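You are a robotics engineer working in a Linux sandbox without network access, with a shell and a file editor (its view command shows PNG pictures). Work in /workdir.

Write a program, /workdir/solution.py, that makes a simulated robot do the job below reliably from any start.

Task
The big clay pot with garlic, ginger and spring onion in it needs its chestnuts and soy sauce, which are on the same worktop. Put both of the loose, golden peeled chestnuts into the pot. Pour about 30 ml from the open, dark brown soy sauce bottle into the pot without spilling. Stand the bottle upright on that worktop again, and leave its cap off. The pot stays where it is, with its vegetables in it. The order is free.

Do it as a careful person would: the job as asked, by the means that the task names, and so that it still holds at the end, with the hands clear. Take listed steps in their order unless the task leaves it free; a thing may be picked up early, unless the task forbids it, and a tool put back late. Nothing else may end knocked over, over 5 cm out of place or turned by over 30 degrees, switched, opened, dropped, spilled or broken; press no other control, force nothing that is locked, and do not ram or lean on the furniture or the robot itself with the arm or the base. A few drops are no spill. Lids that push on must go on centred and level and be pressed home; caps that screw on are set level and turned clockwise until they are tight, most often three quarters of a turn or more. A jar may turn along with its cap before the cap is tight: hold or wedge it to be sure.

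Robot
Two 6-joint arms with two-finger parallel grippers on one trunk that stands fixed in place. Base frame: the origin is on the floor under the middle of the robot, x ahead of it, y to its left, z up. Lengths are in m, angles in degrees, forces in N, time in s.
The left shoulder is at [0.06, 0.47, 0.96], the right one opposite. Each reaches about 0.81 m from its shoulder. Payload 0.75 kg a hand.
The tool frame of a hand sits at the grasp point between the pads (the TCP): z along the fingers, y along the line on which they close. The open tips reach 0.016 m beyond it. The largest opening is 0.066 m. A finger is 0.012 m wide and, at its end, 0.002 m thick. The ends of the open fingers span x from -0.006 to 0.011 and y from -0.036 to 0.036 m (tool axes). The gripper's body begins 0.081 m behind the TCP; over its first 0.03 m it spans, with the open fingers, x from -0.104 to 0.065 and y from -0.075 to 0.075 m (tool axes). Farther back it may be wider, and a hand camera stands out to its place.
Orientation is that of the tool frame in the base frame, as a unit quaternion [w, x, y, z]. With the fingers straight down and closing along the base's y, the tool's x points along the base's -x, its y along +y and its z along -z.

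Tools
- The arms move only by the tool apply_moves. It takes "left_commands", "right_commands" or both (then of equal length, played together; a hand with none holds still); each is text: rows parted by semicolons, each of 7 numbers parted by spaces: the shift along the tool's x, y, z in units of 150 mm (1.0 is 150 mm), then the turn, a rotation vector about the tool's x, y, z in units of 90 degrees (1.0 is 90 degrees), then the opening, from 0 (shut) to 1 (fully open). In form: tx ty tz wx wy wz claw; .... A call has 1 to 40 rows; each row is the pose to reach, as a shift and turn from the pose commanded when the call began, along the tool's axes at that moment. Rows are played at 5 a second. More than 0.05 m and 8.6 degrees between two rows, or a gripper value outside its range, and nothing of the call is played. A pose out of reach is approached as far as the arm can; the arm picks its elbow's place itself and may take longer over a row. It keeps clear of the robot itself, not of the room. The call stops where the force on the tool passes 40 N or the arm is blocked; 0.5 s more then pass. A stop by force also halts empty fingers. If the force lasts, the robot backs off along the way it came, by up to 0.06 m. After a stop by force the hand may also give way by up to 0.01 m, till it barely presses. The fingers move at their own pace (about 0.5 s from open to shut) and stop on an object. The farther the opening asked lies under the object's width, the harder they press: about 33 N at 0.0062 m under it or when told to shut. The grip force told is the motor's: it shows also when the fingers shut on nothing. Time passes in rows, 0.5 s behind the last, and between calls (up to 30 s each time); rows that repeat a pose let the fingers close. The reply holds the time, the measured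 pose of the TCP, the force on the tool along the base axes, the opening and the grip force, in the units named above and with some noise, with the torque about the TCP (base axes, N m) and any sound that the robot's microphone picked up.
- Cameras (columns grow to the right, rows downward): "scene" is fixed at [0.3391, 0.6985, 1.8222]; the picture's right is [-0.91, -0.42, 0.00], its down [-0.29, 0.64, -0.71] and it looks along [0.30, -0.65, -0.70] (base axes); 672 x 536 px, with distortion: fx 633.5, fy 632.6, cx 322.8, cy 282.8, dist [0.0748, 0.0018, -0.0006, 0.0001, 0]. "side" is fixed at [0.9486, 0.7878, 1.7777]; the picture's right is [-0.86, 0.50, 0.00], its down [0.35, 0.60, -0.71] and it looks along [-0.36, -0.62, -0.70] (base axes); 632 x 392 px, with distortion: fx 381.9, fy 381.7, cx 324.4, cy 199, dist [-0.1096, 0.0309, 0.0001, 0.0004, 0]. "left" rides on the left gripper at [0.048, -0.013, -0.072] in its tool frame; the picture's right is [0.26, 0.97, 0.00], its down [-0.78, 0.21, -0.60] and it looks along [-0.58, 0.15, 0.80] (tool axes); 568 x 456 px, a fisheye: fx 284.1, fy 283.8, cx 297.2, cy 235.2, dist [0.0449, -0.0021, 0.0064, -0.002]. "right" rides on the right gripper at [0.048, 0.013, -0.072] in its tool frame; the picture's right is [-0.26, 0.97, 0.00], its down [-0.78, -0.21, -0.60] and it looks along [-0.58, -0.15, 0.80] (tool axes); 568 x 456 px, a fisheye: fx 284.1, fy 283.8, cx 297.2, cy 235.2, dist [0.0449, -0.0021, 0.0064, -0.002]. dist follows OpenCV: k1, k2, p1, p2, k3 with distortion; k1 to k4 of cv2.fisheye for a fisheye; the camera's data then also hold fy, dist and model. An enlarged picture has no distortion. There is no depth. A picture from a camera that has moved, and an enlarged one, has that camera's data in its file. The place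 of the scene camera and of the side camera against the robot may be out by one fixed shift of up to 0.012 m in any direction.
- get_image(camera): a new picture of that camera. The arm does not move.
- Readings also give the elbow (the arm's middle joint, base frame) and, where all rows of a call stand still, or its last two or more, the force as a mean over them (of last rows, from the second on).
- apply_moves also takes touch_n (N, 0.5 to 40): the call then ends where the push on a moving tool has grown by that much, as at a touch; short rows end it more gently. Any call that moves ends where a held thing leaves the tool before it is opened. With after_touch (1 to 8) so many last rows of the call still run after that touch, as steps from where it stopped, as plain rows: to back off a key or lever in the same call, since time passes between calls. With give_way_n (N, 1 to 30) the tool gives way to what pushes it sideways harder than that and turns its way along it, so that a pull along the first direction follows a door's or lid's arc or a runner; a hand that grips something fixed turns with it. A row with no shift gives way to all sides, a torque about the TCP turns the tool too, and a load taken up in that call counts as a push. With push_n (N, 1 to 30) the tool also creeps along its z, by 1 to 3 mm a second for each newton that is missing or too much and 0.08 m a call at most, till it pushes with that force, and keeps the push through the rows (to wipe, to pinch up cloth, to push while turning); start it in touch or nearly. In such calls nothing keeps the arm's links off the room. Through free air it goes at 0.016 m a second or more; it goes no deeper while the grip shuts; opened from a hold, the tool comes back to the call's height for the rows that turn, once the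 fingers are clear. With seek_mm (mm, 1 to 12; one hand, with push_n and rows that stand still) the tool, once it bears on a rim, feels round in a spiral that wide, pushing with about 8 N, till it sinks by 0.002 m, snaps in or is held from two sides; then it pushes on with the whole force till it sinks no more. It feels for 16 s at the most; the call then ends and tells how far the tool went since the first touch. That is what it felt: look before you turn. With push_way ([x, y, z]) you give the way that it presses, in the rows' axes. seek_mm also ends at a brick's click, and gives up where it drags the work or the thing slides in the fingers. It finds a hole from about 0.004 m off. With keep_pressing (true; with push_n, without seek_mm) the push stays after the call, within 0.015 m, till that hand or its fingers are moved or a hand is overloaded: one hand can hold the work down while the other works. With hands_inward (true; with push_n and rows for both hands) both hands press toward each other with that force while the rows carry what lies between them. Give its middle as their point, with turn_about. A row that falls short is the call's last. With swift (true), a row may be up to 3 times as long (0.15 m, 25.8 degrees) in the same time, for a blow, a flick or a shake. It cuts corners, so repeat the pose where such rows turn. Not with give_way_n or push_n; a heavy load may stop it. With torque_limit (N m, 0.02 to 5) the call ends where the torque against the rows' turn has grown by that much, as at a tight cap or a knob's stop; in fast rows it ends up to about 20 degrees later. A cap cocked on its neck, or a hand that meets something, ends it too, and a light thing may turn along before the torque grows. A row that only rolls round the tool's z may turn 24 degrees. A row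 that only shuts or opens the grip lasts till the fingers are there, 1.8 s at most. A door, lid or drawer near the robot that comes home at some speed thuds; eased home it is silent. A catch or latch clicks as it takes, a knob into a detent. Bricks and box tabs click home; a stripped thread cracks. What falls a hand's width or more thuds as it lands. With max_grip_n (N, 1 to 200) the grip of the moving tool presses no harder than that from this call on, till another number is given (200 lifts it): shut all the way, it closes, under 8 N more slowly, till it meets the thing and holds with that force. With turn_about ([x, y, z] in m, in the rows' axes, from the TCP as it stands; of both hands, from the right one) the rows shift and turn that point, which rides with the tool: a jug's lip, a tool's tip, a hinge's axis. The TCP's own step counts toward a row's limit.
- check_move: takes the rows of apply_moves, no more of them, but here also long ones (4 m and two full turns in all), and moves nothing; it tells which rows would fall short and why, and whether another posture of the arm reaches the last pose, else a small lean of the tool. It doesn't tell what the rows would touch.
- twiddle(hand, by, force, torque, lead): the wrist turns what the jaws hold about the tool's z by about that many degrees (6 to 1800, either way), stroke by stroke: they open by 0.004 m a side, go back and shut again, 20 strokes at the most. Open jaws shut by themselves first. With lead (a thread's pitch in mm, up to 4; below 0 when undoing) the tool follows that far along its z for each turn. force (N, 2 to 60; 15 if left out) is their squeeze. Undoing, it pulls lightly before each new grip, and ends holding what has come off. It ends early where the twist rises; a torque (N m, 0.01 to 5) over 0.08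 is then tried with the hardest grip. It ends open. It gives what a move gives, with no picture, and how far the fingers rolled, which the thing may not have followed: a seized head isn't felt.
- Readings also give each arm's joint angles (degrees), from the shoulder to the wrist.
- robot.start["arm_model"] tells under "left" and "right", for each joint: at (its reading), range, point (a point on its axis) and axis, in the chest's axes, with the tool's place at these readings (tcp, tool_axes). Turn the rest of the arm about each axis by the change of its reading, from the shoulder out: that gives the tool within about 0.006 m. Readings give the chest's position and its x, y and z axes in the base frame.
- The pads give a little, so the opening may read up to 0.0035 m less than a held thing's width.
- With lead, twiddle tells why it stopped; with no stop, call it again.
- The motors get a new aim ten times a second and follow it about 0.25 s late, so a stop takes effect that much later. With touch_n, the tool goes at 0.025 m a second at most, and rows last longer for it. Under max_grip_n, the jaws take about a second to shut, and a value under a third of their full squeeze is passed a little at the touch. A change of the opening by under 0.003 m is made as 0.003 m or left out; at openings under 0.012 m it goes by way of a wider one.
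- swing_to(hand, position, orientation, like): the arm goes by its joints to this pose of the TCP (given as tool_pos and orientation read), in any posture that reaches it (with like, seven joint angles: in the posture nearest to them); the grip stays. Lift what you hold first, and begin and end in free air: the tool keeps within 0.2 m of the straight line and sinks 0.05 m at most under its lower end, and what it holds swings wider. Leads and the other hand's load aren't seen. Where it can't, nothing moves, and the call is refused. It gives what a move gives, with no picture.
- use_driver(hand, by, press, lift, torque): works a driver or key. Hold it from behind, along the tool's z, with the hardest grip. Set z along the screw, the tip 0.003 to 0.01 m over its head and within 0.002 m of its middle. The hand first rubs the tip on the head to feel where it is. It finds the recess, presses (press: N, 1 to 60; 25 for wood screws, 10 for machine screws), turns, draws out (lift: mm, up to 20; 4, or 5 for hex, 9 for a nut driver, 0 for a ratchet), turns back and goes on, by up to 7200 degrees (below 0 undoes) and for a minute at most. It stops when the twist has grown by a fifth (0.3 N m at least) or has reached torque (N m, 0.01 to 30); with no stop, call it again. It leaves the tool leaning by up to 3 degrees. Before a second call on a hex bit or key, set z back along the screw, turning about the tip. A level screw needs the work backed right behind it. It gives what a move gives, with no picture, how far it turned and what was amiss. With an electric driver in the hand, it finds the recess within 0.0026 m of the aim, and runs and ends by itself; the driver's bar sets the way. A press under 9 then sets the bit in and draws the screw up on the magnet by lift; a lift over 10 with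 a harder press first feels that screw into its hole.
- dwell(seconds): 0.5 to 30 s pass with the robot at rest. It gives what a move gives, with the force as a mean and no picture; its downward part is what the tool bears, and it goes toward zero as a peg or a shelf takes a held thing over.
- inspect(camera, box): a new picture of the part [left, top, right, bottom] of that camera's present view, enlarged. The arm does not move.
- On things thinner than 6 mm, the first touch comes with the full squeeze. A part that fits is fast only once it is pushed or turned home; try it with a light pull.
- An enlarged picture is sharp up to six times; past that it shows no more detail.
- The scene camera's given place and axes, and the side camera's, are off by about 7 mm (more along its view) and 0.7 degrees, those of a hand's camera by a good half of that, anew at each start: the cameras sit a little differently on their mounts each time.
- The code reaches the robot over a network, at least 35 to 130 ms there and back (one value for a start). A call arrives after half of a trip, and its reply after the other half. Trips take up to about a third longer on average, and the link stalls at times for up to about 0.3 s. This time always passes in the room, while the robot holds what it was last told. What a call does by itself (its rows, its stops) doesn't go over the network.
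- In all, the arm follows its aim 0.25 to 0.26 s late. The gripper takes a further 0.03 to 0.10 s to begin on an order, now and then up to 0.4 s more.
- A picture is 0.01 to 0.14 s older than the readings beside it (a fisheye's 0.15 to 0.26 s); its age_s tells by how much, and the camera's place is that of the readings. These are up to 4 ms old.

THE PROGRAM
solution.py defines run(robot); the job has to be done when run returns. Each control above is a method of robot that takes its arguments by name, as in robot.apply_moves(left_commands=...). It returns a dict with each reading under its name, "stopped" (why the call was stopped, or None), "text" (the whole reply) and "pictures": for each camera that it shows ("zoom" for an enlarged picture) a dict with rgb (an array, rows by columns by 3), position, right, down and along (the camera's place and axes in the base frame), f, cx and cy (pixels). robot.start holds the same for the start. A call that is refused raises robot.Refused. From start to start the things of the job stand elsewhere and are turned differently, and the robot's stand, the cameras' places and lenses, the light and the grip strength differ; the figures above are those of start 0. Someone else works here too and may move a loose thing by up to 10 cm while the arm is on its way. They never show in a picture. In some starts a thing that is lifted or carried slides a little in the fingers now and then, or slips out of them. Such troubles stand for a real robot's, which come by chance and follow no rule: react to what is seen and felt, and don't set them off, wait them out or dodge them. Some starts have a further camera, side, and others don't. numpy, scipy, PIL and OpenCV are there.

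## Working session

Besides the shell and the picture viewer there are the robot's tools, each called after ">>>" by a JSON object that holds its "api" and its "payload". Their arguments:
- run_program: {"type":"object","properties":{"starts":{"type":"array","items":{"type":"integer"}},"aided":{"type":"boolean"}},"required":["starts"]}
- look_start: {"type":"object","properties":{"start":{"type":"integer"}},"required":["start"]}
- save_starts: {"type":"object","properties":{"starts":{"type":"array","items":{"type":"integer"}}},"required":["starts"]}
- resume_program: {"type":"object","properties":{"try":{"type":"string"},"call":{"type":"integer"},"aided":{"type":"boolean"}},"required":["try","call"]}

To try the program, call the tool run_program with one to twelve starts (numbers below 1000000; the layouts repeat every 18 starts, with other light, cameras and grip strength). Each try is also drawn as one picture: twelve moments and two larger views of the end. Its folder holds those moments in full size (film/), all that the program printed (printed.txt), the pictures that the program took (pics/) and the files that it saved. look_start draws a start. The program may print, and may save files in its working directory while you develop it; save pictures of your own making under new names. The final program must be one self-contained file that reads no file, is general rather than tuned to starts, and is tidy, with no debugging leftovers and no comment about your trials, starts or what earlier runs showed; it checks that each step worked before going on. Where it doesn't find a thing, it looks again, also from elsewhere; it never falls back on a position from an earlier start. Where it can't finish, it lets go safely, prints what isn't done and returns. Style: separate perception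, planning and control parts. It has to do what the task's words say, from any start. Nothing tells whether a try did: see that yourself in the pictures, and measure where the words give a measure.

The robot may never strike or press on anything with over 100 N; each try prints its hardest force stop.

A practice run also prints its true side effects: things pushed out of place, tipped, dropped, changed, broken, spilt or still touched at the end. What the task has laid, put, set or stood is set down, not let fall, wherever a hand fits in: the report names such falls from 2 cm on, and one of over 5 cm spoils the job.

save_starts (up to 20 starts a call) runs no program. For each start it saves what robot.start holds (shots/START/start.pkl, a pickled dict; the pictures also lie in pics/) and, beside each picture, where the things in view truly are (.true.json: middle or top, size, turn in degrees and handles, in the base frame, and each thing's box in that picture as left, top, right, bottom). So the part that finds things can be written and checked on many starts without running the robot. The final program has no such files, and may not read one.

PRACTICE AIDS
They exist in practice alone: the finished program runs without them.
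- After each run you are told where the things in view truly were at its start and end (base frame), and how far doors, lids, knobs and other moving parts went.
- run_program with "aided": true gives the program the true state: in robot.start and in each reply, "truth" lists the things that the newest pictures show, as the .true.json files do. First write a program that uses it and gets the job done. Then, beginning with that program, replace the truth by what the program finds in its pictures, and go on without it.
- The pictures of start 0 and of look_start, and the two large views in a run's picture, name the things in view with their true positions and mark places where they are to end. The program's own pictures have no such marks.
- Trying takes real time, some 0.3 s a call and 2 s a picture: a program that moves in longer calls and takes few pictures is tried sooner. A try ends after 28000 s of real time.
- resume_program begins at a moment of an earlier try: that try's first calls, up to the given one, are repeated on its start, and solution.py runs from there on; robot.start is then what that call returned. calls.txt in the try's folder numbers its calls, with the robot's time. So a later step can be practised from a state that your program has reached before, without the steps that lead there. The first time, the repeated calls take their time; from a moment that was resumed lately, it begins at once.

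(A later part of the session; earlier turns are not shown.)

```bash
cd /workdir && cat src/2_kin.py src/3_plan.py src/4_ctrl.py
```

```text
# ======================================================================================
# Planning
# ======================================================================================

class Kinematics:
    """An arm as base turn, shoulder, elbow and a three-axis wrist (radians)."""

    UPPER, OFFSET, FORE, HAND = 0.3, 0.06, 0.3, 0.2
    STRETCH = 0.604                        # farthest that the wrist is sent from the shoulder
    FAR, EASY = 0.597, 0.58                # the same, with a little and with ample room for sag

    def __init__(self, start, side):
        self.side = side
        self.inward = 1 if side == "right" else -1     # the way to turn toward the other arm
        self.shoulder = (np.array(start["chest position"])
                         + np.array(start["arm_model"][side]["point"][1]) @ start["chest axes"])

    def azimuth(self, p):
        return bearing(p - self.shoulder)

    def extension(self, pose):
        return np.linalg.norm(pose.backed(self.HAND).p - self.shoulder)

    def about_wrist(self, pose, rotation):
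        axes = rotation @ pose.R
        return Pose(pose.p + self.HAND * (axes[:, 2] - pose.R[:, 2]), axes)

    def swivel(self, pose):
        """By how much a tool points aside from straight away from the shoulder."""
        return bearing(pose.R[:, 2]) - self.azimuth(pose.p)

    def in_plane(self, p, pitch, roll=0.0):
        """A pose whose tool points straight away from the shoulder."""
        return Pose(np.asarray(p, float), tool_axes(self.azimuth(p), pitch, roll))

    def steepest(self, p, most=70, limit=EASY):
        """The in-plane pose at p with the greatest pitch that the arm reaches."""
        for pitch in range(most, 0, -1):
            if self.extension(self.in_plane(p, pitch)) < limit:
                break
        return self.in_plane(p, pitch)

    def joints(self, pose, near):
        """Joints for a pose (drawn in if it is out of reach), in the posture nearest `near`."""
        wrist = pose.backed(self.HAND).p - self.shoulder
        upper, fore = np.hypot(self.OFFSET, self.UPPER), self.FORE
        span = min(np.linalg.norm(wrist), self.STRETCH)
        bend = np.arccos((span ** 2 - upper ** 2 - fore ** 2) / (2 * upper * fore))
        lean = (np.arctan2(np.hypot(*wrist[:2]), wrist[2])
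                - np.arctan2(fore * np.sin(bend), upper + fore * np.cos(bend)))
        base, crook = np.arctan2(wrist[1], wrist[0]), np.arctan2(self.OFFSET, self.UPPER)
        forearm = Rotation.from_euler("ZY", [base, lean + bend])
        with warnings.catch_warnings():
            warnings.simplefilter("ignore")
            a, b, c = (forearm.inv() * Rotation.from_matrix(pose.R)).as_euler("ZYZ")
        wrists = [np.array([a, b, c]),
                  np.array([a - np.copysign(np.pi, a), -b, c - np.copysign(np.pi, c)])]
        nearest = min(wrists, key=lambda w: np.abs(w - near[3:]).sum())
        return np.r_[base, lean - crook, bend + crook, nearest]

    def pose(self, q):
        upper = Rotation.from_euler("ZY", q[:2])
        fore = Rotation.from_euler("ZY", [q[0], q[1] + q[2]])
        axes = (fore * Rotation.from_euler("ZYZ", q[3:])).as_matrix()
        return Pose(self.shoulder + upper.apply([self.OFFSET, 0, self.UPPER])
                    + fore.apply([0, 0, self.FORE]) + axes[:, 2] * self.HAND, axes)

    def path(self, q, goals, step, swing):
        """Joint rows through the goals: at most `step` and `swing` a row, eased at both ends."""
        knots, rows = [q], [0.0]
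        for goal in goals:
            knots.append(self.joints(goal, knots[-1]))
            fine = [self.pose(k) for k in np.linspace(knots[-2], knots[-1], 7)]
            need = max(max(np.linalg.norm(b.p - a.p) / step,
                           Rotation.from_matrix(a.R.T @ b.R).magnitude() / np.radians(swing))
                       for a, b in zip(fine, fine[1:])) * 6
            joint_need = np.abs(knots[-1] - knots[-2]).max() / np.radians(10)
            rows.append(rows[-1] + max(need, joint_need, 1e-6))
        speeds = np.ones(int(np.ceil(rows[-1])) + (2 if rows[-1] > 1 else 0))
        if len(speeds) > 2:
            speeds[[0, -1]] = 0.4
        marks = np.cumsum(speeds) / speeds.sum() * rows[-1]
        return np.array([np.interp(marks, rows, column) for column in np.array(knots).T]).T


PAD = 0.0025                               # tool x of the pads' middle
NUT_IN_HAND = np.array([PAD, 0.0, 0.011])
NUT_HANDED = np.array([PAD, 0.0, 0.006])   # from another hand it is taken a little deeper
LENS = np.array([0.048, 0.0, -0.072])
GRIP_HEIGHT = 0.078                        # where the bottle is held, over its foot
POT_SECTION = [(0, 9), (75, 9), (87, 15), (110, 35), (125, 60), (135, 85), (145, 98), (156, 98),
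               (155, 85), (142, 45), (115, 10), (95, 0), (0, 0)]     # radius, height in mm
HANDLE_SECTION = [(150, 80), (178, 84), (178, 110), (150, 105)]


def distance_map(*sections):
    """Signed distance from a round thing, by height (rows) and radius (columns) in mm."""
    solid = np.zeros((500, 800), np.uint8)
    for section in sections:
        cv2.fillPoly(solid, [np.array(section, np.int32)], 1)
    return (cv2.distanceTransform(1 - solid, cv2.DIST_L2, 5)
            - cv2.distanceTransform(solid, cv2.DIST_L2, 5)) / 1000


BOWL, BOWL_WITH_HANDLES = distance_map(POT_SECTION), distance_map(POT_SECTION, HANDLE_SECTION)


def gap_to_pot(points, pot, shape=BOWL_WITH_HANDLES):
    offset = (points - pot.foot) * 1000
    return shape[np.clip(offset[:, 2], 0, 499).astype(int),
                 np.clip(np.hypot(offset[:, 0], offset[:, 1]), 0, 799).astype(int)].min()


def finger_points(opening):
    """Points on the outside of the fingers (tool frame)."""
    sections = ((0.016, -0.003, 0.008, 0.002), (0.0, -0.006, 0.012, 0.007),
                (-0.024, -0.01, 0.018, 0.015), (-0.055, -0.02, 0.03, 0.024))
    return np.array([[x, sign * (opening / 2 + thick), z] for z, low, high, thick in sections
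                     for x in (low, high) for sign in (-1, 1)])


def palm_points(side):
    """Points on the outside of a gripper's rail, camera, bracket and wrist (tool frame)."""
    lens = 0.013 if side == "right" else -0.013
    boxes = (((-0.02, 0.025), (-0.075, -0.04, 0, 0.04, 0.075), (-0.078, -0.1)),
             ((0.045, 0.066), (lens - 0.016, lens + 0.016), (-0.07, -0.097)),
             ((-0.06, -0.11), (-0.03, 0.03), (-0.085, -0.13)),
             ((-0.033, 0, 0.033), (-0.033, 0, 0.033), (-0.12, -0.14, -0.16, -0.18, -0.2)))
    return np.array([[x, y, z] for xs, ys, zs in boxes for x in xs for y in ys for z in zs])


def hand_points(side, opening):
    return np.vstack([finger_points(opening), palm_points(side)])


def survey_pose(kin, inward):
    """High over an arm's own side of the worktop, `inward` degrees toward the other arm."""
    return kin.in_plane(kin.shoulder + heading(kin.inward * inward) * 0.4 + UP * 0.31, 60)


def raised(kin, p, z):
    """A pose at height z over p, or nearer the shoulder where p is too far out for that."""
    reach = min(np.linalg.norm((p - kin.shoulder)[:2]), 0.66)
    return kin.steepest(at_height(kin.shoulder + heading(kin.azimuth(p)) * reach, z), 65)


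def plan_nut_grasp(kin, nut, opening, others, pot):
    """Tool axes that take a chestnut from above, clear of the pot and the other one."""
    best, best_merit = None, -np.inf
    for swivel in range(-75, 76, 15):
        for pitch in range(70, 34, -5):
            axes = tool_axes(kin.azimuth(nut) + swivel, pitch)
            way = [pose_with(NUT_IN_HAND, nut, axes).backed(d) for d in (0, 0.03, 0.06, 0.1)]
            if max(kin.extension(pose) for pose in way) > kin.EASY + 0.008:
                continue
            points = np.vstack([pose.to_base(hand_points(kin.side, opening)) for pose in way])
            gap = min([gap_to_pot(points, pot) - 0.008]
                      + [np.linalg.norm(points - other, axis=1).min() - 0.019 for other in others])
            merit = min(gap, 0.014) + 0.0002 * pitch - 0.00004 * abs(swivel)
            if gap > 0 and merit > best_merit:
                best, best_merit = axes, merit
    return best


def plan_pot_view(kin, pot, back):
    return kin.steepest(pot.foot - heading(kin.azimuth(pot.foot)) * back + UP * 0.28, 47)


def plan_nut_release(kin, pot, taken):
    """The pose that sets a chestnut on the pot's floor, away from `taken`, and its clearance."""
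    ahead = heading(kin.azimuth(pot.foot))
    best, best_merit = None, -np.inf
    for along in np.arange(-0.04, 0.021, 0.01):
        for aside in (-0.026, 0.026):
            spot = ahead * along + np.cross(UP, ahead) * aside
            if any(np.linalg.norm(spot - other) < 0.044 for other in taken):
                continue
            for height in np.arange(0.033, 0.06, 0.004):
                place = pot.foot + spot + UP * height
                axes = kin.steepest(place - ahead * 0.007 + UP * 0.007, 65, kin.FAR).R
                pose = pose_with(NUT_IN_HAND, place, axes)
                gap = gap_to_pot(pose.to_base(palm_points(kin.side)), pot, BOWL)
                merit = 2 * min(gap, 0.009) + 0.2 * gap - height
                if merit > best_merit:
                    best, best_merit = (pose, spot, gap), merit
    return best


def plan_hand_over(giver, taker, pot):
    """Poses in which two hands meet crosswise over the pot, tips toward each other."""
    place = np.array([pot.foot[0] - 0.085, pot.foot[1] / 2, pot.foot[2] + 0.3])
    pairs = [(pose_with(NUT_IN_HAND, place, tool_axes(giver.inward * yaw, 5, giver.inward * 90)),
              pose_with(NUT_HANDED, place, tool_axes(taker.inward * (144 - yaw), 5)))
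             for yaw in range(64, 81, 2)]
    return min(pairs, key=lambda pair: max(giver.extension(pair[0]), taker.extension(pair[1])))


def plan_bottle_search(kin, pot, tile):
    """Middles of the tiles of worktop on an arm's side of the pot that the arm can reach."""
    feet = [pot.foot + [x, -kin.inward * y, 0] for x in np.arange(-0.14, 0.3, tile)
            for y in np.arange(0, 0.6, tile)]
    return [foot for foot in feet if np.linalg.norm(foot - pot.foot) > RIM_RADIUS
            and np.linalg.norm(foot - kin.shoulder) < 0.8]


def bottle_pose(kin, bottle, swivel, pitch, back=-0.005, height=GRIP_HEIGHT):
    """A pose that faces a standing bottle, `back` before its axis and `height` over its foot."""
    yaw = kin.azimuth(bottle.foot) + swivel
    return pose_with([PAD, 0, 0], bottle.foot + UP * height - heading(yaw) * back,
                     tool_axes(yaw, pitch))


def plan_bottle_grasp(kin, bottle, pot):
    """Swivel and pitch of a grasp from the side that keeps the hand clear of the pot."""
    best, best_merit = None, -np.inf
    for swivel in (0, 15, 25, 35, 45):
        for pitch in (15, 22, 30):
            way = [bottle_pose(kin, bottle, kin.inward * swivel, pitch, back)
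                   for back in np.arange(-0.005, 0.09, 0.015)]
            gap = gap_to_pot(np.vstack([pose.to_base(hand_points(kin.side, FULL_OPENING))
                                        for pose in way]), pot)
            merit = min(gap, 0.008) - 0.00015 * (swivel + 2 * pitch) - 0.003 * bool(swivel)
            if kin.extension(way[0]) < kin.FAR and gap > -0.002 and merit > best_merit:
                best, best_merit = (kin.inward * swivel, pitch), merit
    return best


def plan_level_view(kin, bottle, height):
    """As steeply over the bottle as may be, with its foot still in the hand camera's view."""
    ahead = heading(kin.azimuth(bottle.foot))
    for back in np.arange(0.065, 0.2, 0.005):
        pose = kin.steepest(bottle.foot - ahead * back + UP * height, 68)
        x, _, z = pose.to_tool(bottle.foot - ahead * 0.027) - LENS
        if np.degrees(np.arctan2(x, z)) < 9:
            break
    return pose


def plan_carry(kin, grip):
    """High enough over the pose of the grip for the bottle's foot to clear the pot."""
    yaw = bearing(grip.R[:, 2])
    for back in np.arange(0, 0.1, 0.01):
        pose = Pose(grip.p + UP * 0.16 - heading(yaw) * back, tool_axes(yaw, 30))
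        if kin.extension(pose) < 0.56:
            break
    return pose


def plan_stand(kin, held, grip):
    """The pose that stands the bottle upright where it was, however it now sits in the hand."""
    axes = turn_between(grip.pose.R @ held.axis, UP) @ grip.pose.R
    return pose_with(held.foot, grip.bottle.foot, axes)


def tilt_of(pose, held):
    return angle_between(pose.R @ held.axis, UP)


def plan_pour(kin, held, pot, tilt, height):
    """The pose that tilts the held bottle over the pot by a roll, with the hand at `height`."""
    ahead = heading(kin.azimuth(pot.foot))
    rolled = [Pose(None, tool_axes(bearing(ahead) - kin.inward * 30, 18, -kin.inward * roll))
              for roll in np.arange(0, 125, 0.5)]
    level, wanted = (min(rolled, key=lambda pose: abs(tilt_of(pose, held) - angle))
                     for angle in (85, tilt))
    mouth = level.R @ (held.foot + held.axis * BOTTLE_HEIGHT)
    for short in np.arange(0.035, 0.066, 0.005):
        spot = pot.foot - ahead * short - at_height(level.R @ held.axis, 0) * 0.02
        pose = Pose(at_height(spot - mouth, pot.foot[2] + height), wanted.R)
        if kin.extension(pose) < 0.555:
            break
    return pose


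def plan_stream_view(kin, pot):
    return kin.in_plane(pot.foot - heading(kin.azimuth(pot.foot)) * 0.27 + UP * 0.215, 31)


def volume_kept(tilt):
    """How much sauce a bottle keeps when it stays at this tilt."""
    step, lean = 0.001, np.radians(min(tilt, 89.9))
    heights = np.arange(0.0015, BOTTLE_HEIGHT, step)
    radii = np.interp(heights, BOTTLE_WALL[:, 1], BOTTLE_WALL[:, 0]) - 0.0011
    depth = (BOTTLE_HEIGHT - heights) / np.tan(lean) - radii[-1]
    wet = np.arccos(np.clip(-depth / radii, -1, 1))
    return 1e6 * step * (radii ** 2 * (wet - np.sin(wet) * np.cos(wet))).sum()


def tilt_keeping(volume):
    tilts = np.arange(89.9, 55, -0.5)
    return np.interp(volume, [volume_kept(tilt) for tilt in tilts], tilts)


def volume_at(level):
    return 1e6 * np.pi * SAUCE_RADIUS ** 2 * (level - 0.001)


# ======================================================================================
# Control
# ======================================================================================

class Arm:
    """One arm: `aim` is the pose it was told, `pose` its reading put right by what it has seen."""

    def __init__(self, robot, side):
        self.robot, self.side = robot, side
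        self.kin = Kinematics(robot.start, side)
        self.tilt = np.eye(3)              # how the hand lies against its reading, about the wrist
        self.mount_error, self.mount_score = np.zeros(3), 0.0
        self.pot = None                    # the pot as this arm last saw it
        self.read(robot.start)
        self.home = self.pose
        self.adopt_reading()
        self.opening = min(self.width, FULL_OPENING)

    def read(self, reply):
        self.reply = reply
        w, x, y, z = reply[self.side + "_orientation"]
        self.reading = Pose(np.array(reply[self.side + "_tool_pos"]),
                            Rotation.from_quat([x, y, z, w]).as_matrix())
        self.width = reply[self.side + "_grip_width"]
        mirror = 1 if self.side == "right" else -1
        angles = np.radians(reply[self.side + "_joint angles"])
        self.q_read = angles[[0, 1, 3, 4, 5, 6]] * [mirror, 1, 1, mirror, 1, mirror]
        return reply

    @property
    def pose(self):
        return self.kin.about_wrist(self.reading, self.tilt)

    def adopt_reading(self):
        self.aim, self.q = self.reading, self.kin.joints(self.reading, self.q_read)

    def send(self, joint_rows, **options):
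        """Sends joint rows as tool rows; returns why they were stopped, if they were."""
        for first in range(0, len(joint_rows), 40):
            batch = joint_rows[first:first + 40]
            poses = [self.kin.pose(q) for q in batch]
            rows = [np.r_[self.aim.to_tool(pose.p) / 0.15,
                          Rotation.from_matrix(self.aim.R.T @ pose.R).as_rotvec() / (np.pi / 2),
                          self.opening / FULL_OPENING] for pose in poses]
            text = ";".join(" ".join("%.5f" % v for v in row) for row in rows)
            reply = self.read(self.robot.apply_moves(**{self.side + "_commands": text}, **options))
            if reply["stopped"]:
                self.adopt_reading()
                return reply["stopped"]
            self.aim, self.q = poses[-1], batch[-1]
        return None

    def play(self, joint_rows, **options):
        """Plays joint rows to their end, or raises Trouble."""
        for _ in range(4):
            stopped = self.send(joint_rows, **options)
            if not stopped:
                return
            # With the elbow nearly straight, the joints' friction alone reads as a great force.
            if "force" not in stopped or self.q_read[2] > np.radians(55):
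                break
            nearest = np.abs(np.array(joint_rows) - self.q).sum(1).argmin()
            rejoin = self.kin.path(self.q, [self.kin.pose(joint_rows[nearest])], 0.008, 3.0)
            joint_rows = [*rejoin, *joint_rows[nearest + 1:]]
        raise Trouble("the %s arm %s" % (self.side, stopped))

    def follow(self, *aims, step=0.035, swing=7.0):
        self.play(self.kin.path(self.q, aims, step, swing))

    def calmed(self, aim, goal):
        """A straight wrist would whirl round to follow a small turn out of the arm's plane."""
        if abs(self.kin.swivel(goal)) < 0.5 and abs(self.kin.joints(aim, self.q)[4]) < 0.45:
            return Pose(aim.p, turn(-UP * np.radians(self.kin.swivel(aim))) @ aim.R)
        return aim

    def move(self, *goals, **pace):
        self.follow(*(self.calmed(self.kin.about_wrist(goal, self.tilt.T), goal)
                      for goal in goals), **pace)

    def correction(self, goal, gain=1.0):
        """The aim that makes up for the difference between the hand's pose and a goal."""
        pose = self.pose
        p = self.aim.p + gain * (goal.p - pose.p)
        p[2] = max(p[2], self.reading.p[2] + goal.p[2] - pose.p[2] - 0.009)    # never lean down
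        return self.calmed(Pose(p, self.aim.R @ pose.R.T @ goal.R), goal)

    def settle(self, goal, within=0.002, tries=4, step=0.015):
        """Steps toward a goal till the soft joints have really got there; returns the miss."""
        gain, miss = 1.0, np.linalg.norm(goal.p - self.pose.p)
        for _ in range(tries):
            self.follow(self.correction(goal, gain), step=step, swing=4.0)
            before, miss = miss, np.linalg.norm(goal.p - self.pose.p)
            if miss < within:
                break
            gain = 1.8 if 0.6 * before < miss < 0.008 else 1.0
        return miss

    def set_down(self, goal):
        """Sinks toward a goal, and a little past it, till what the hand holds bears on something."""
        for _ in range(24):
            above = self.pose.p[2] - goal.p[2]
            if self.reading.p[2] - self.aim.p[2] > 0.009 or above < -0.012:
                return
            aim = self.correction(goal, 0.5) if above > 0.008 else self.aim
            self.follow(Pose(at_height(aim.p, self.aim.p[2] - 0.007), aim.R), step=0.008)
        raise Trouble("the %s hand does not get down" % self.side)

    def nudge(self, shift, step=0.015):
        self.follow(self.calmed(self.aim.shifted(shift), self.aim), step=step)

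    def set_jaws(self, opening, force=None):
        self.opening = float(np.clip(opening, 0, FULL_OPENING))
        self.play([self.q], **({"max_grip_n": force} if force else {}))

    def roll(self, angle, rows=1):
        """Turns the last joint alone."""
        self.play([self.q + np.r_[np.zeros(5), np.radians(angle) * row / rows]
                   for row in range(1, rows + 1)])

    def view(self, picture):
        camera = Camera(picture)
        camera.position = camera.position + self.reading.R @ self.mount_error
        camera.swing(self.reading.backed(self.kin.HAND).p, self.tilt)
        return camera

    def look(self):
        return self.view(self.robot.get_image(camera=self.side)["pictures"][self.side])

    def enlarge(self, camera, points):
        """An enlarged picture of the part of this hand's view that holds the points."""
        reply = self.robot.inspect(camera=self.side, box=camera.box(points))
        return self.view(reply["pictures"]["zoom"])

    def look_and_calibrate(self):
        """A picture; till that is sure, it also measures the camera's place by the open fingertips."""
        camera = self.look()
        if self.mount_score < 0.75 and self.width > FULL_OPENING - 0.001:
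            camera.position = camera.position - self.pose.R @ self.mount_error
            error, score = mount_error(camera, self.pose, self.width)
            if score > max(self.mount_score, 0.5):
                self.mount_error, self.mount_score = error, score
            camera.position = camera.position + self.pose.R @ self.mount_error
        return camera

    def level(self, body, camera):
        """Takes a standing thing's axis for the true vertical; returns the thing as it then lies."""
        extra, wrist = turn_between(body.axis, UP), self.reading.backed(self.kin.HAND).p
        self.tilt = extra @ self.tilt
        camera.swing(wrist, extra)
        return Body(wrist + extra @ (body.foot - wrist), UP)


class FlowMeter:
    """Adds up the sauce that a hand at rest sees fall from the bottle's mouth."""

    RATE = 1.69                            # ml a second for each mm of the stream's thickness
    MOVE_TIME, STOP_TIME = 0.72, 0.6       # s: of a move of one row, and till a stream is stopped

    def __init__(self, watcher, mouth):
        self.watcher, self.wide = watcher, watcher.look()
        self.box = [at_height(mouth, watcher.pot.foot[2]) + [x, y, z]
                    for x in (-0.05, 0.05) for y in (-0.05, 0.05) for z in (0.02, 0.15)]
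        self.stream = StreamWatch(self.glance(), watcher.pot, mouth)
        require(self.stream.height > 20, "the way of the stream is not clear to see")
        self.times, self.thicknesses, self.moves = [], [], 0
        self.amount = 0.0                  # with what will still fall if the pour is stopped now

    def glance(self):
        return self.watcher.enlarge(self.wide, self.box)

    def period(self, now):
        """The time from picture to picture; only the replies to moves tell the robot's time."""
        if not self.times:
            return 0.12
        watching = now - self.times[0] - self.moves * self.MOVE_TIME
        return max(watching / (len(self.times) + self.moves - 1), 0.03)

    def watch(self, now, enough, thin):
        """Watches after a move till there is `enough`, or the stream is thinner than `thin`."""
        period = self.period(now)
        second = int(np.clip(round(1 / period), 4, 16))
        self.moves += 1
        for count in range(1, 8 * second):
            self.times.append(now + count * period)
            self.thicknesses.append(self.stream.thickness(self.glance()))
            latest = np.mean(self.thicknesses[-second:])
            means = np.convolve(self.thicknesses, [0.5, 0.5])[1:-1]
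            self.amount = self.RATE * (means @ np.diff(self.times) + latest * self.STOP_TIME)
            if self.amount > enough or count >= second and latest < thin:
                break
```

```bash
cd /workdir && cat src/5_job.py
```

```text
# ======================================================================================
# The job
# ======================================================================================

NUTS, NUT_OPENING, NUT_FORCE = 2, 0.056, 14
DOSE, DOSE_SLACK = 30.0, 5.0
FULLEST, FIRST_DROPS, ML_PER_DEGREE = 220.0, 1.5, 12.0
STEADY, TRICKLE = 1.1, 0.4                 # thicknesses of the stream in mm
SURVEYS = (22, 8, 34)
LEANS = (-6, -3, 0, 3, 6)

Grip = namedtuple("Grip", "bottle pose aim swivel pitch")     # how the standing bottle was taken


class Worktop:
    """What both parts of the job share: the arms, the pot and the ways to look and to withdraw."""

    def __init__(self, robot):
        self.troubles = (Trouble, robot.Refused)
        self.arms = [Arm(robot, "left"), Arm(robot, "right")]
        fixed = [find_pot(Camera(picture)) for name, picture in robot.start["pictures"].items()
                 if name in ("scene", "side")]
        pot, score = max(fixed, key=lambda item: item[1])
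        for arm in self.arms:
            arm.pot = Body(pot.foot, UP) if score > 0.6 else None

    def other(self, arm):
        return self.arms[arm is self.arms[0]]

    def attempt(self, step, *arguments, times=3):
        """Runs a step till it goes through; False if it never does."""
        for _ in range(times):
            try:
                step(*arguments)
                return True
            except self.troubles as trouble:
                print(trouble)
        return False

    @staticmethod
    def see_pot(arm, camera):
        """Levels an arm and its picture by the pot's rim; False where the rim isn't clear."""
        pot, score = find_pot(camera, LEANS)
        if score < 0.5 or angle_between(pot.axis, UP) > 11:
            return False
        arm.pot = arm.level(pot, camera)
        return True

    @staticmethod
    def see_pot_near(arm):
        camera = arm.look()
        pot, score = refind_pot(camera, arm.pot)
        if score > 0.38:
            arm.pot = arm.level(pot, camera)

    def survey(self, arm, inward):
        """A picture of an arm's side of the worktop, or None where the pot is still unknown."""
        arm.opening = FULL_OPENING if arm.mount_score == 0 else 0
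        arm.move(survey_pose(arm.kin, inward))
        if arm.opening:
            arm.look_and_calibrate()
            arm.set_jaws(0)
        camera = arm.look()
        return camera if self.see_pot(arm, camera) or arm.pot else None

    def face_pot(self, arm):
        """Looks at the pot from straight before it, for its place as this hand will meet it."""
        for back in (0.2, 0.25, 0.16):
            arm.move(plan_pot_view(arm.kin, arm.pot, back))
            if self.see_pot(arm, arm.look()):
                return
        raise Trouble("the pot's rim is not clear to see")

    def withdraw(self, arm):
        """Takes a hand up, out of the way of everything on the worktop."""
        if arm.pose.p[2] < WORKTOP + 0.17:
            self.attempt(lambda: arm.move(raised(arm.kin, arm.pose.p, WORKTOP + 0.23), step=0.02))

    def park(self):
        for arm in self.arms:
            if arm.opening > 0 or arm.width < 0.01:
                self.withdraw(arm)
                self.attempt(arm.move, arm.home)


class Chestnuts:
    """Takes the loose chestnuts one by one and lays them on the floor of the pot."""

    def __init__(self, worktop):
        self.worktop = worktop
        self.spots = []                    # where those in the pot lie, from its middle
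        self.radius = None                 # of the one in hand
        self.refuge = {}                   # for each arm, a pose in which it could let go of that

    def do(self):
        """Returns what is left undone."""
        arms = self.worktop.arms
        for _ in range(5 * NUTS):
            try:
                holder = next((arm for arm in arms if self.holds(arm)), None)
                if holder is None:
                    found = self.search(SURVEYS if len(self.spots) < NUTS else SURVEYS[:1])
                    if found is None:
                        break
                    holder = self.pick(*found)
                self.deliver(holder)
            except self.worktop.troubles as trouble:
                print("chestnut:", trouble)
                for arm in arms:
                    self.worktop.withdraw(arm)
        for arm in filter(self.holds, arms):
            self.worktop.attempt(self.let_go, arm)
            self.worktop.withdraw(arm)
        missing = NUTS - len(self.spots)
        return ["%d chestnut(s) not laid in the pot" % missing] if missing > 0 else []

    @staticmethod
    def holds(arm):
        return arm.opening == 0 and 0.016 < arm.width < 0.044

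    def let_go(self, arm):
        """The last resort: takes a chestnut down to where it can rest, and opens the hand."""
        goal = self.refuge[arm]
        arm.move(raised(arm.kin, goal.p, WORKTOP + 0.23))
        arm.settle(goal.shifted(UP * 0.04), 0.006, 2)
        arm.settle(goal, 0.004, 3, step=0.008)
        arm.set_jaws(arm.width + 0.016)
        arm.move(goal.backed(0.06), step=0.015)

    def search(self, surveys):
        for inward in surveys:
            for arm in self.worktop.arms:
                camera = self.worktop.survey(arm, inward)
                nuts = find_nuts(camera, arm.pot) if camera else []
                for nut in sorted(nuts, key=lambda p: np.linalg.norm(p - arm.kin.shoulder)):
                    if self.grasp_axes(arm, nut, nuts) is not None:
                        return arm, nut, nuts
        return None

    @staticmethod
    def grasp_axes(arm, nut, nuts):
        others = [other for other in nuts if other is not nut]
        return plan_nut_grasp(arm.kin, nut, NUT_OPENING, others, arm.pot)

    def pick(self, arm, nut, nuts):
        arm.opening = FULL_OPENING
        for _ in range(3):
            axes = self.grasp_axes(arm, nut, nuts)
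            require(axes is not None, "no free way to it")
            arm.move(pose_with(NUT_IN_HAND, nut, axes).backed(0.12))
            nuts, expected = find_nuts(arm.look_and_calibrate(), arm.pot), nut
            require(nuts, "it is gone from its place")
            nut = min(nuts, key=lambda p: np.linalg.norm(p - expected))
            if np.linalg.norm(nut - expected) < 0.025:
                break
        arm.opening = NUT_OPENING
        self.refuge[arm] = pose_with(NUT_IN_HAND, nut, axes)
        self.radius = self.take(arm, nut, axes, NUT_IN_HAND, (0.11, 0.06, 0.03), 0.015, (0.017, 0.003))
        arm.move(arm.pose.backed(0.04), raised(arm.kin, nut, nut[2] + 0.2), step=0.025)
        require(self.holds(arm), "it slipped in the lift")
        return arm

    def take(self, arm, nut, axes, seat, stages, doubt, size, giver=None):
        """Closes in on a chestnut along the tool, aiming anew at each stage, and grips it.

        `seat` is its place in the hand and `size` its radius with the doubt about that.  In
        a giver's hand it creeps along with that hand.  Returns its radius as it was seen.
        """
        guess, sightings, gate = nut, [], 2 * doubt
        anchor = giver.pose.p if giver else None
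        creep = np.zeros(3)
        for back in (*stages, 0, 0, 0):
            goal = pose_with(seat, nut + creep, axes).backed(back)
            arm.settle(goal, *((0.004, 2) if back > 0.04 else (0.0025, 3)))
            if giver:
                giver.read(arm.reply)
                require(self.holds(giver), "it slipped from the giving hand")
                creep = giver.pose.p - anchor
            camera = arm.look()
            blob = nut_blob(camera, nut + creep, gate)
            require(blob, "it is not where the hand is going")
            sightings.append((camera.position - creep, blob))
            nut, radius = locate_nut(sightings, guess, doubt, *size)
            gate = 0.02
            miss = abs(arm.pose.to_tool(nut + creep) - seat)
            if back == 0 and (miss < [0.0035, 0.004, 0.005]).all():
                break
        arm.set_jaws(0, NUT_FORCE)
        require(self.holds(arm), "the fingers missed it")
        return radius

    def deliver(self, arm):
        other = self.worktop.other(arm)
        if other.pot is None or other.mount_score == 0:
            self.worktop.survey(other, SURVEYS[0])
        own, theirs = (plan_nut_release(a.kin, a.pot, self.spots)[2] for a in (arm, other))
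        if self.holds(other) or own < 0.003 and theirs > own + 0.004:
            self.hand_over(arm, other)
            arm = other
        self.lay_down(arm)

    def hand_over(self, giver, taker):
        giving, taking = plan_hand_over(giver.kin, taker.kin, giver.pot)
        between = taker.pot.foot - giver.pot.foot
        self.refuge[taker] = plan_nut_release(taker.kin, taker.pot, self.spots)[0]
        if not self.holds(taker):
            taker.opening = NUT_OPENING
            taker.move(taking.shifted(between).backed(0.14))
            giver.move(giving)
            giver.settle(giving, 0.008, 2)
            require(self.holds(giver), "it slipped on the way to the other hand")
            self.take(taker, giver.pose.to_base(NUT_IN_HAND) + between, taking.R, NUT_HANDED,
                      (0.13, 0.07, 0.035), 0.03, (self.radius, 0.0015), giver)
        giver.set_jaws(giver.width + 0.018)
        giver.nudge(-0.07 * giver.aim.R[:, 2])
        giver.move(survey_pose(giver.kin, SURVEYS[0]))
        taker.read(giver.reply)
        require(self.holds(taker), "it slipped from the other hand")

    def lay_down(self, arm):
        self.worktop.face_pot(arm)
        goal = plan_nut_release(arm.kin, arm.pot, self.spots)[0]
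        back = -0.04 * heading(arm.kin.azimuth(goal.p))
        over = arm.kin.steepest(at_height(goal.p + back, arm.pot.foot[2] + 0.15), 60, arm.kin.FAR)
        arm.move(over)
        arm.settle(over, 0.008, 1)
        self.worktop.see_pot_near(arm)
        goal, spot, _ = plan_nut_release(arm.kin, arm.pot, self.spots)
        near = arm.kin.steepest(goal.p + UP * 0.04 + back / 4, 65, arm.kin.FAR)
        arm.settle(near, 0.004, 3)
        arm.settle(goal, 0.004, 2, step=0.008)
        require(self.holds(arm), "it slipped over the pot")
        require(arm.pose.p[2] < goal.p[2] + 0.02, "the hand does not get down to the pot's floor")
        arm.set_jaws(arm.width + 0.016)
        self.spots.append(spot)
        arm.move(near, over, plan_pot_view(arm.kin, arm.pot, 0.2), step=0.02)


class Sauce:
    """Pours under the other hand's eye, and measures the result on the standing bottle."""

    def __init__(self, worktop):
        self.worktop = worktop
        self.filled, self.poured = None, 0.0
        self.held = None                   # the bottle in the tool frame

    def do(self):
        """Returns what is left undone."""
        arm = bottle = None
        for _ in range(10):
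            try:
                if bottle is None:
                    arm, bottle = self.search()
                bottle, volume = self.gauge(arm, bottle)
                if volume:
                    self.filled = self.filled or volume + self.poured
                    self.poured = self.filled - volume
                if self.poured > DOSE - DOSE_SLACK:
                    print("about %.0f ml of sauce poured" % self.poured)
                    return []
                bottle = self.serve(arm, bottle)
            except self.worktop.troubles as trouble:
                print("sauce:", trouble)
                bottle = None
                if arm and self.holds(arm):
                    return ["the bottle is not stood back in its place"]
                for hand in self.worktop.arms:
                    self.worktop.withdraw(hand)
        return ["the sauce, of which about %.0f ml is poured" % self.poured]

    def search(self):
        for inward in SURVEYS:
            for arm in reversed(self.worktop.arms):
                camera = self.worktop.survey(arm, inward)
                if camera:
                    tiles = plan_bottle_search(arm.kin, arm.pot, 0.06)
                    bottle, score = find_bottle(camera, tiles, 0.06)
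                    if score > 0.55:
                        self.worktop.face_pot(arm)
                        return arm, Body(bottle.foot, UP)
        raise Trouble("the bottle is not to be seen")

    @staticmethod
    def see(arm, bottle, span):
        camera = arm.look_and_calibrate()
        found, score = refind_bottle(camera, bottle, span)
        require(score > 0.48 and angle_between(found.axis, UP) < 8,
                "the bottle is not where the hand is going")
        return arm.level(found, camera), camera

    def gauge(self, arm, bottle):
        """The standing bottle and the volume in it; None for that unless two views agree on it."""
        arm.opening, levels = FULL_OPENING, []
        for height in (0.27, 0.245, 0.295, 0.225):
            arm.move(plan_level_view(arm.kin, bottle, height))
            bottle, camera = self.see(arm, bottle, 0.03)
            close = arm.enlarge(camera, bottle_corners(bottle, camera.position))
            fitted = Edges(close).fit_body(bottle_outline, bottle, 0.03, (8, 6, 4, 3, 2, 1.5, 1))[0]
            level = sauce_level(close, fitted)
            if level:
                agreeing = [other for other in levels if abs(other - level) < 0.0013]
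                if agreeing:
                    return bottle, volume_at(np.mean(agreeing + [level]))
                levels.append(level)
        return bottle, None

    def serve(self, arm, bottle):
        """Takes the bottle, pours what is missing and stands it back."""
        watcher = self.worktop.other(arm)
        watcher.opening = FULL_OPENING
        self.worktop.face_pot(watcher)
        watcher.move(plan_stream_view(watcher.kin, watcher.pot))
        self.worktop.see_pot_near(watcher)
        grip = self.grasp(arm, bottle)
        try:
            self.lift(arm, grip)
            self.pour(arm, watcher)
        finally:
            self.worktop.attempt(self.stand, arm, grip)
        require(not self.holds(arm), "the bottle is still in the hand")
        return grip.bottle

    def grasp(self, arm, bottle):
        plan = plan_bottle_grasp(arm.kin, bottle, arm.pot)
        require(plan, "no free way to the bottle")
        swivel, pitch = plan
        arm.move(bottle_pose(arm.kin, bottle, swivel, 45, 0.1, 0.14))
        bottle = self.see(arm, bottle, 0.03)[0]
        try:
            for back, span, within in ((0.085, 0.03, 0.004), (0.045, 0.012, 0.002),
                                       (-0.005, 0.006, 0.003)):
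                arm.settle(bottle_pose(arm.kin, bottle, swivel, pitch, back), within, 3)
                bottle = self.see(arm, bottle, span)[0]
        except Trouble:
            self.draw_off(arm, bottle, swivel, pitch)
            raise
        arm.set_jaws(0, 200)
        self.held = Body(arm.pose.to_tool(bottle.foot) * [1, 0, 1], arm.pose.R.T @ UP)
        return Grip(bottle, arm.pose, arm.aim, swivel, pitch)

    @staticmethod
    def draw_off(arm, bottle, swivel, pitch):
        arm.move(bottle_pose(arm.kin, bottle, swivel, pitch, 0.085), step=0.015)
        arm.move(bottle_pose(arm.kin, bottle, swivel, 45, 0.1, 0.14))

    @staticmethod
    def holds(arm):
        """Whether the fingers are on the bottle at all, be it by the neck."""
        return arm.opening == 0 and arm.width > 0.015

    def see_held(self, arm):
        held, score = refind_held(arm.look(), arm.pose, self.held)
        if score > 0.45:
            self.held = held
        return score > 0.45

    def check_held(self, arm):
        """Raises Trouble unless the bottle is seen to sit well in the hand."""
        require(self.holds(arm), "the bottle slipped from the fingers")
        require(self.see_held(arm) or self.see_held(arm), "the bottle is not clear to see in the hand")
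        require(grip_height(self.held) < GRIP_HEIGHT + 0.02, "the bottle slid down in the fingers")

    def lift(self, arm, grip):
        require(arm.width > 0.044, "the fingers missed the bottle")
        arm.follow(grip.aim.shifted(UP * 0.06), step=0.012)
        self.check_held(arm)
        arm.settle(plan_carry(arm.kin, grip.pose), 0.012, 3)
        self.check_held(arm)

    def pour(self, arm, watcher):
        """Brings the bottle over the pot, tilted to just short of running, and doses from there."""
        brim = tilt_keeping((self.filled or FULLEST) - self.poured)
        arm.settle(plan_pour(arm.kin, self.held, arm.pot, 55, 0.22), 0.02, 1)
        self.check_held(arm)
        goal = plan_pour(arm.kin, self.held, arm.pot, brim - 10, 0.18)
        arm.settle(goal, 0.006, 3, step=0.01)
        self.check_held(arm)
        mouth = goal.to_base(self.held.foot + self.held.axis * BOTTLE_HEIGHT)
        meter = FlowMeter(watcher, mouth + watcher.pot.foot - arm.pot.foot)
        try:
            self.tip(arm, brim - 1.5 - tilt_of(arm.pose, self.held), rows=8)
            self.dose(arm, meter, brim + (5 if self.filled else 10))
        finally:
            self.poured += meter.amount
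            self.tip(arm, -8)

    @staticmethod
    def tip(arm, angle, rows=1):
        arm.roll(-arm.kin.inward * angle, rows)

    def dose(self, arm, meter, steepest):
        """Keeps a thin stream running till the meter has seen enough, or the tilt has freed it."""
        missing = DOSE - self.poured
        for _ in range(40):
            tilt = tilt_of(arm.pose, self.held)
            meter.watch(arm.reply["t"], missing, STEADY if tilt < steepest else TRICKLE)
            if meter.amount > missing or tilt >= steepest:
                break
            if meter.amount > FIRST_DROPS:
                steepest = min(steepest, tilt + missing / ML_PER_DEGREE)
            self.tip(arm, 0.5)
        require(meter.amount > FIRST_DROPS, "no sauce is seen to come")

    def stand(self, arm, grip):
        """Brings the bottle back upright to where it stood, lets go and draws the hand off."""
        if self.holds(arm) and tilt_of(arm.pose, self.held) > 55:
            arm.settle(plan_pour(arm.kin, self.held, arm.pot, 50, 0.23), 0.02, 1)
        if self.holds(arm) and arm.pose.p[2] > grip.pose.p[2] + 0.09:
            arm.settle(plan_carry(arm.kin, grip.pose), 0.02, 2)
            self.see_held(arm)
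            arm.settle(plan_stand(arm.kin, self.held, grip).shifted(UP * 0.055), 0.01, 1)
        if self.holds(arm):
            self.see_held(arm)
            down = plan_stand(arm.kin, self.held, grip)
            if arm.pose.p[2] > down.p[2] + 0.03:
                arm.settle(down.shifted(UP * 0.022), 0.005, 2, step=0.008)
            arm.set_down(down)
        if arm.opening == 0:
            arm.set_jaws(FULL_OPENING)
        if arm.pose.p[2] < grip.pose.p[2] + 0.12:
            self.draw_off(arm, grip.bottle, grip.swivel, grip.pitch)


def run(robot):
    worktop = Worktop(robot)
    undone = Chestnuts(worktop).do() + Sauce(worktop).do()
    worktop.park()
    print("Not done: " + "; ".join(undone) if undone else "Done.")
```

```bash
cd /workdir && cat dev/trace.py dev/flow.py dev/flowlib.py dev/t20.py dev/t22.py dev/t23.py dev/t24.py; ls runs runs/025* | head -80
```

```text
# ---- development tracing (not part of the solution) ----
import time as _time, re as _re
_S={'text':{},'t0':_time.time(),'n':0,'t':0,'seen':[]}
def _fmt(x):
    if isinstance(x,Body): return 'Body(%s ax %s)'%(np.round(x.foot,4),np.round(np.degrees(x.axis[:2]),1)) if x.axis[2]>.9 else 'Body(%s %s)'%(np.round(x.foot,4),np.round(x.axis,3))
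    if isinstance(x,Pose): return 'Pose(%s y%.0f p%.0f)'%(np.round(x.p,4),bearing(x.R[:,2]),np.degrees(np.arcsin(-x.R[2,2])))
    if isinstance(x,Blob): return 'Blob(%s %s)'%(np.round(x.radii,4),x.clean)
    if isinstance(x,(tuple,list)): return '('+', '.join(_fmt(v) for v in x)+')'
    if isinstance(x,np.ndarray) and x.shape==(3,3): return 'axes(y%.0f p%.0f)'%(bearing(x[:,2]),np.degrees(np.arcsin(-x[2,2])))
    if isinstance(x,(np.ndarray,float,np.floating)): return str(np.round(x,4))
    if isinstance(x,Arm): return x.side
    if isinstance(x,Camera): return 'cam'
    return str(x)
def log(*a):
    with open('log.txt','a') as f: f.write(' '.join(_fmt(x) for x in a)+'\n')
def _wrap(name):
    f=globals()[name]
    def g(*a,**k):
        t=_time.process_time(); r=f(*a,**k); log('   ',name,r,'(%.1fs)'%(_time.process_time()-t) if _time.process_time()-t>.5 else ''); return r
    globals()[name]=g
for _n in 'refind_pot refind_held find_pot find_bottle refind_bottle sauce_level mount_error find_nuts locate_nut nut_blob plan_nut_release plan_bottle_grasp'.split(): _wrap(_n)
def _wrapm(cls,name,enter=True,leave=False):
    f=getattr(cls,name)
    def g(self,*a,**k):
        if enter: log('==',name,*[x for x in a if not isinstance(x,list)][:4],'wall %d'%(_time.time()-_S['t0']))
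        r=f(self,*a,**k)
        if leave: log('   ',name,'->',r)
        return r
    setattr(cls,name,g)
for _c,_ns in ((Worktop,'survey park'),(Chestnuts,'pick take hand_over lay_down let_go'),(Sauce,'gauge serve grasp lift pour stand')):
    for _n in _ns.split(): _wrapm(_c,_n)
import pickle as _pk
_sw,_th,_up=StreamWatch.__init__,StreamWatch.thickness,FlowMeter.watch
def _sw2(self,camera,pot,spot):
    _sw(self,camera,pot,spot); _S.setdefault('flows',[]).append(dict(pot=tuple(pot),spot=spot,cam=dict(camera.__dict__,rgb=None),n=[_S['n']],t=[],tilt=[],m=[]))
def _th2(self,camera):
    r=_th(self,camera); f=_S['flows'][-1]; f['n'].append(_S['n']); f['m'].append(r); return r
def _up2(self,time,*most):
    f=_S['flows'][-1]; k=len(f['m']); f.setdefault('k',[]).append(k); _S['quiet']=True; _up(self,time,*most); r=self.amount; _S['quiet']=False; f['t'].append(time); f['tilt'].append(_S['T']); f['total']=_S['sauce'].poured
    log('    burst %.1f max %.2f n%d poured %.1f'%(r,max(f['m'][k:]),len(f['m'])-k,_S['sauce'].poured),'veg z',_S.pop('vz','')); f['times']=self.times; _pk.dump(_S['flows'],open('flow.pkl','wb'))
StreamWatch.__init__,StreamWatch.thickness,FlowMeter.watch=_sw2,_th2,_up2
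_lev=Arm.level
def _level(self,body,camera):
    r=_lev(self,body,camera); log('    level',self,r,'tilt',np.round(np.degrees(Rotation.from_matrix(self.tilt).as_rotvec()),1),'in tool',np.round(self.pose.to_tool(r.foot+UP*.078)*1000,1)); return r
Arm.level=_level
_tilt_of=tilt_of
_play=Arm.send
def _p(self,rows,**k):
    try: return _play(self,rows,**k)
    finally:
        if _S.get('sauce') and _S['sauce'].held: _S['T']=tilt_of(self.pose,_S['sauce'].held)
        r=_S['last']; e=np.degrees(Rotation.from_matrix(self.aim.R.T@self.reading.R).as_rotvec())
        log(' #%d t%.1f'%(_S['n'],r['t']),self.side[0],'n%d'%len(rows),self.pose,'err',np.round((self.reading.p-self.aim.p)*1000),np.round(e,1),'F',np.round(r[self.side+'_contact_force']),'w',self.width,'g%.0f'%r[self.side+'_gripper_force'],'q',np.round(np.degrees(self.q_read)).astype(int),*(['T%.2f'%tilt_of(self.pose,_S['sauce'].held)] if _S.get('sauce') and _S['sauce'].held and _S['sauce'].holds(self) else []),r['stopped'] or '')
Arm.send=_p
class _Robot:
    def __init__(s,r): s._r=r; s.start=r.start; s.Refused=r.Refused
    def __getattr__(s,n):
        f=getattr(s._r,n)
        def g(**k):
            r=f(**k); _S['n']+=1; _S['last']=r if 't' in r else _S.get('last')
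            if n in('get_image','inspect'):
                tr=[(t['name'][:9],t['centre'],t.get('tilt','')) for t in r.get('truth',[]) if t["name"] in("peeled chestnut","soy sauce bottle","clay pot")]
                for t in r.get('truth',[]):
                    if t['name'][:3] in('gar','gin','spr'): _S['vz']=max(_S.get('vz',0),t['centre'][2])
                new=[t for t in tr if t not in _S['seen']]; _S['seen']+=new
                if not _S.get('quiet'): log(' #%d'%_S['n'],n,k.get('camera'),*([str(new).replace("'","")] if new else []))
            else:
                extra=[l for l in r['text'].split('\n') if l.strip() and not _re.match(r'(t|left_[a-z_ ]+|right_[a-z_ ]+|chest [a-z]+): |\w+ joints allow',l)]
                extra=[l[:300] for l in extra if _S['text'].setdefault(_re.sub(r'[-0-9.]+','',l),[]).append(1) or len(_S['text'][_re.sub(r'[-0-9.]+','',l)])<7]
                if extra: log('   TEXT',*extra)
            return r
        return g
_si=Sauce.__init__
def _si2(self,w): _si(self,w); _S['sauce']=self
Sauce.__init__=_si2
_run=run
_print=print
def print(*a): log('PRINT',*a); _print(*a)
def run(robot):
    try: _run(_Robot(robot))
    except Exception as e:
        import traceback; log(traceback.format_exc()); _print('CRASH',repr(e))

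DOSE_SLACK=29
Chestnuts.do=lambda s:[]
exec(open('/workdir/dev/lib.py').read())
def load_flows(d,pics=True):
    out=[]
    if not os.path.exists(d+'/flow.pkl'): return out
    txt=open(d+'/log.txt').read()
    times={int(l.split()[0]):float(l.split()[1]) for l in open(d+'/calls.txt') if l[0].isdigit()}
    gauges=[[float(x) for x in re.findall(r'sauce_level ([\d.]+)',p)] for p in txt.split('== gauge')[1:]]
    for i,rec in enumerate(pickle.load(open(d+'/flow.pkl','rb'))):
        rec['pot']=Body(*rec['pot']); rec['times']=np.array([times.get(n,0) for n in rec['n']])
        rec['levels']=gauges
        if pics:
            rec['cams']=[]
            for n in rec['n']:
                c=Camera.__new__(Camera); c.__dict__.update(rec['cam']); c.rgb=cv2.imread(picfile(d,n))[...,::-1].copy(); rec['cams'].append(c)
        out.append(rec)
    return out
import os
def picfile(d,n):
    calls=[l.split() for l in open(d+'/calls.txt') if l[0].isdigit()]
    k=sum(c[3] in('get_image','inspect') for c in calls[:n])
    return sorted(f for f in glob.glob(d+'/pics/*.png') if not os.path.basename(f).startswith('000'))[k-1]
exec(open('/workdir/dev/flowlib.py').read())
d=glob.glob('runs/'+sys.argv[1]+'*')[0]; r=load_flows(d)[int(sys.argv[3])]; vis=[]
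for i in eval(sys.argv[2]):
    v=r['cams'][i].rgb.copy(); v=(255*(v/255.)**.7).astype(np.uint8)
    v=cv2.resize(v[::-1,::-1][:460,:500],(250,230),interpolation=cv2.INTER_AREA); cv2.putText(v,'%.1f'%(r['times'][i]),(5,20),0,.6,(255,255,255),2); vis.append(v)
cv2.imwrite('dev/v.png',np.vstack([np.hstack(vis[i:i+6]) for i in range(0,len(vis)-5,6)])[...,::-1])
# collects per-frame stream features with times, tilts and gauged amounts
exec(open('/workdir/dev/flowlib.py').read())
out=[]
for d in sorted(sum([glob.glob('runs/'+a+'*') for a in sys.argv[1:]],[])):
  try: flows=load_flows(d)
  except Exception as e: print(d,'skip',e); continue
  txt=open(d+'/log.txt').read()
  moves=[(float(t),float(T)) for t,T in re.findall(r' #\d+ t([\d.]+) r .* T([\d.]+)',txt)]
  for i,r in enumerate(flows):
    W=StreamWatch(r['cams'][0],r['pot'],r['spot']); F=[]
    for c in r['cams'][1:]:
        a=W.cover(c); f=a-cv2.dilate(np.min(W.past,0),W.square(1.2)); W.past=W.past[-7:]+[a]; k=W.pixel**2/W.height
        F.append([(a[W.window&(f>th)]**p).sum()*k for th,p in ((.15,0),(.15,1),(.25,0),(.25,1),(.15,2))])
    L=[np.median(l) for l in r['levels'] if l]; L=[l for j,l in enumerate(L) if j==0 or len(flows)>1 or j==len(L)-1]
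    t=r['times'][1:]
    out.append(dict(d=d[5:],i=i,F=np.array(F),t=t,V0=volume_at(L[i]),V1=volume_at(L[i+1]),moves=[m for m in moves if t[0]-1<m[0]<t[-1]+3],pixel=W.pixel,height=W.height))
    print(d,i,len(t),'%.1f'%(out[-1]['V0']-out[-1]['V1']),flush=True)
pickle.dump(out,open('dev/flows_%s.pkl'%sys.argv[1],'wb'))
exec(open('/workdir/dev/flowlib.py').read())
D=sum([pickle.load(open(f,'rb')) for f in sorted(glob.glob('/workdir/dev/flows_*.pkl'))],[])
D=[r for r in D if r['V0']-r['V1']>12]
W,H=600,150; im=np.full((H*((len(D)+2)//3),W*3,3),255,np.uint8)
for n,r in enumerate(D):
    t,F=r['t'],r['F'][:,0]; brim=tilt_keeping(r['V0']); t1=t[-1]+1.5; t0=t1-20; ox,oy=n%3*W,n//3*H
    X=lambda x:int(ox+(x-t0)/20*(W-10)); 
    for a,b in zip(t,F):
        if a>t0: cv2.line(im,(X(a),oy+H-5),(X(a),int(oy+H-5-b*15)),(0,0,0)); cv2.circle(im,(X(a),oy+H-3),1,(0,160,0))
    for a,T in r['moves']:
        if t0<a<t1: cv2.line(im,(X(a),oy+20),(X(a),oy+H),(0,0,255)); cv2.putText(im,'%.1f'%(T-brim),(X(a)+2,oy+32),0,.4,(0,0,255))
    cv2.putText(im,'%s V0 %.0f got %.1f int %.1f px %.2f'%(r['d'],r['V0'],r['V0']-r['V1'],np.trapezoid(F,t),r['pixel']),(ox+5,oy+14),0,.45,(255,0,0))
cv2.imwrite('/workdir/dev/v.png',im)
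exec(open('/workdir/dev/flowlib.py').read())
D=sum([pickle.load(open(f,'rb')) for f in sorted(glob.glob('/workdir/dev/flows_*.pkl'))],[])
R=[]
for r in D:
    got=r['V0']-r['V1']; t=r['t']; F=r['F']
    if r['d'][:3]=='017' or got<3: continue
    I=np.r_[np.trapezoid(F,t,axis=0),np.trapezoid(F[:,0]**.7,t),np.trapezoid(F[:,0]**1.3,t),np.trapezoid(F[:,0]>.3,t)]
    print(r['d'],'V0 %.0f got %.1f dt %.3f h %.0f'%(r['V0'],got,np.median(np.diff(t[::5]))/5,r['height']),np.round(got/I,2),'mean cover %.2f'%(I[1]/I[0]))
    if got>12: R.append(np.log(got/I))
print(np.exp(np.mean(R,0)).round(2),np.std(R,0,ddof=1).round(3))
runs:
002_start0
003_start0
003_start4
004_start0
005_start0
006_start0
007_start0
008_start0
008_start4
009_start0
009_start1
009_start2
009_start3
009_start5
009_start8
010_start1
011_start20
011_start21
011_start23
011_start26
011_start29
011_start32
011_start34
011_start35
011_start36
012_start4
013_start0
014_start110
014_start111
014_start122
014_start124
015_start109
015_start111
015_start114
015_start115
015_start117
015_start118
015_start120
015_start123
016_start109
016_start111
017_start114
017_start117
017_start120
017_start123
018_start111
018_start114
018_start117
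018_start123
019_start126
019_start127
019_start128
019_start133
020_start133
020_start151
020_start169
020_start187
021_start133
021_start151
021_start169
021_start187
022_start114
022_start117
022_start123
022_start126
022_start127
022_start128
022_start133
022_start151
023_start117
023_start123
023_start126
023_start133
024_start117
024_start123
024_start126
024_start133
025_start1001
025_start1002
```

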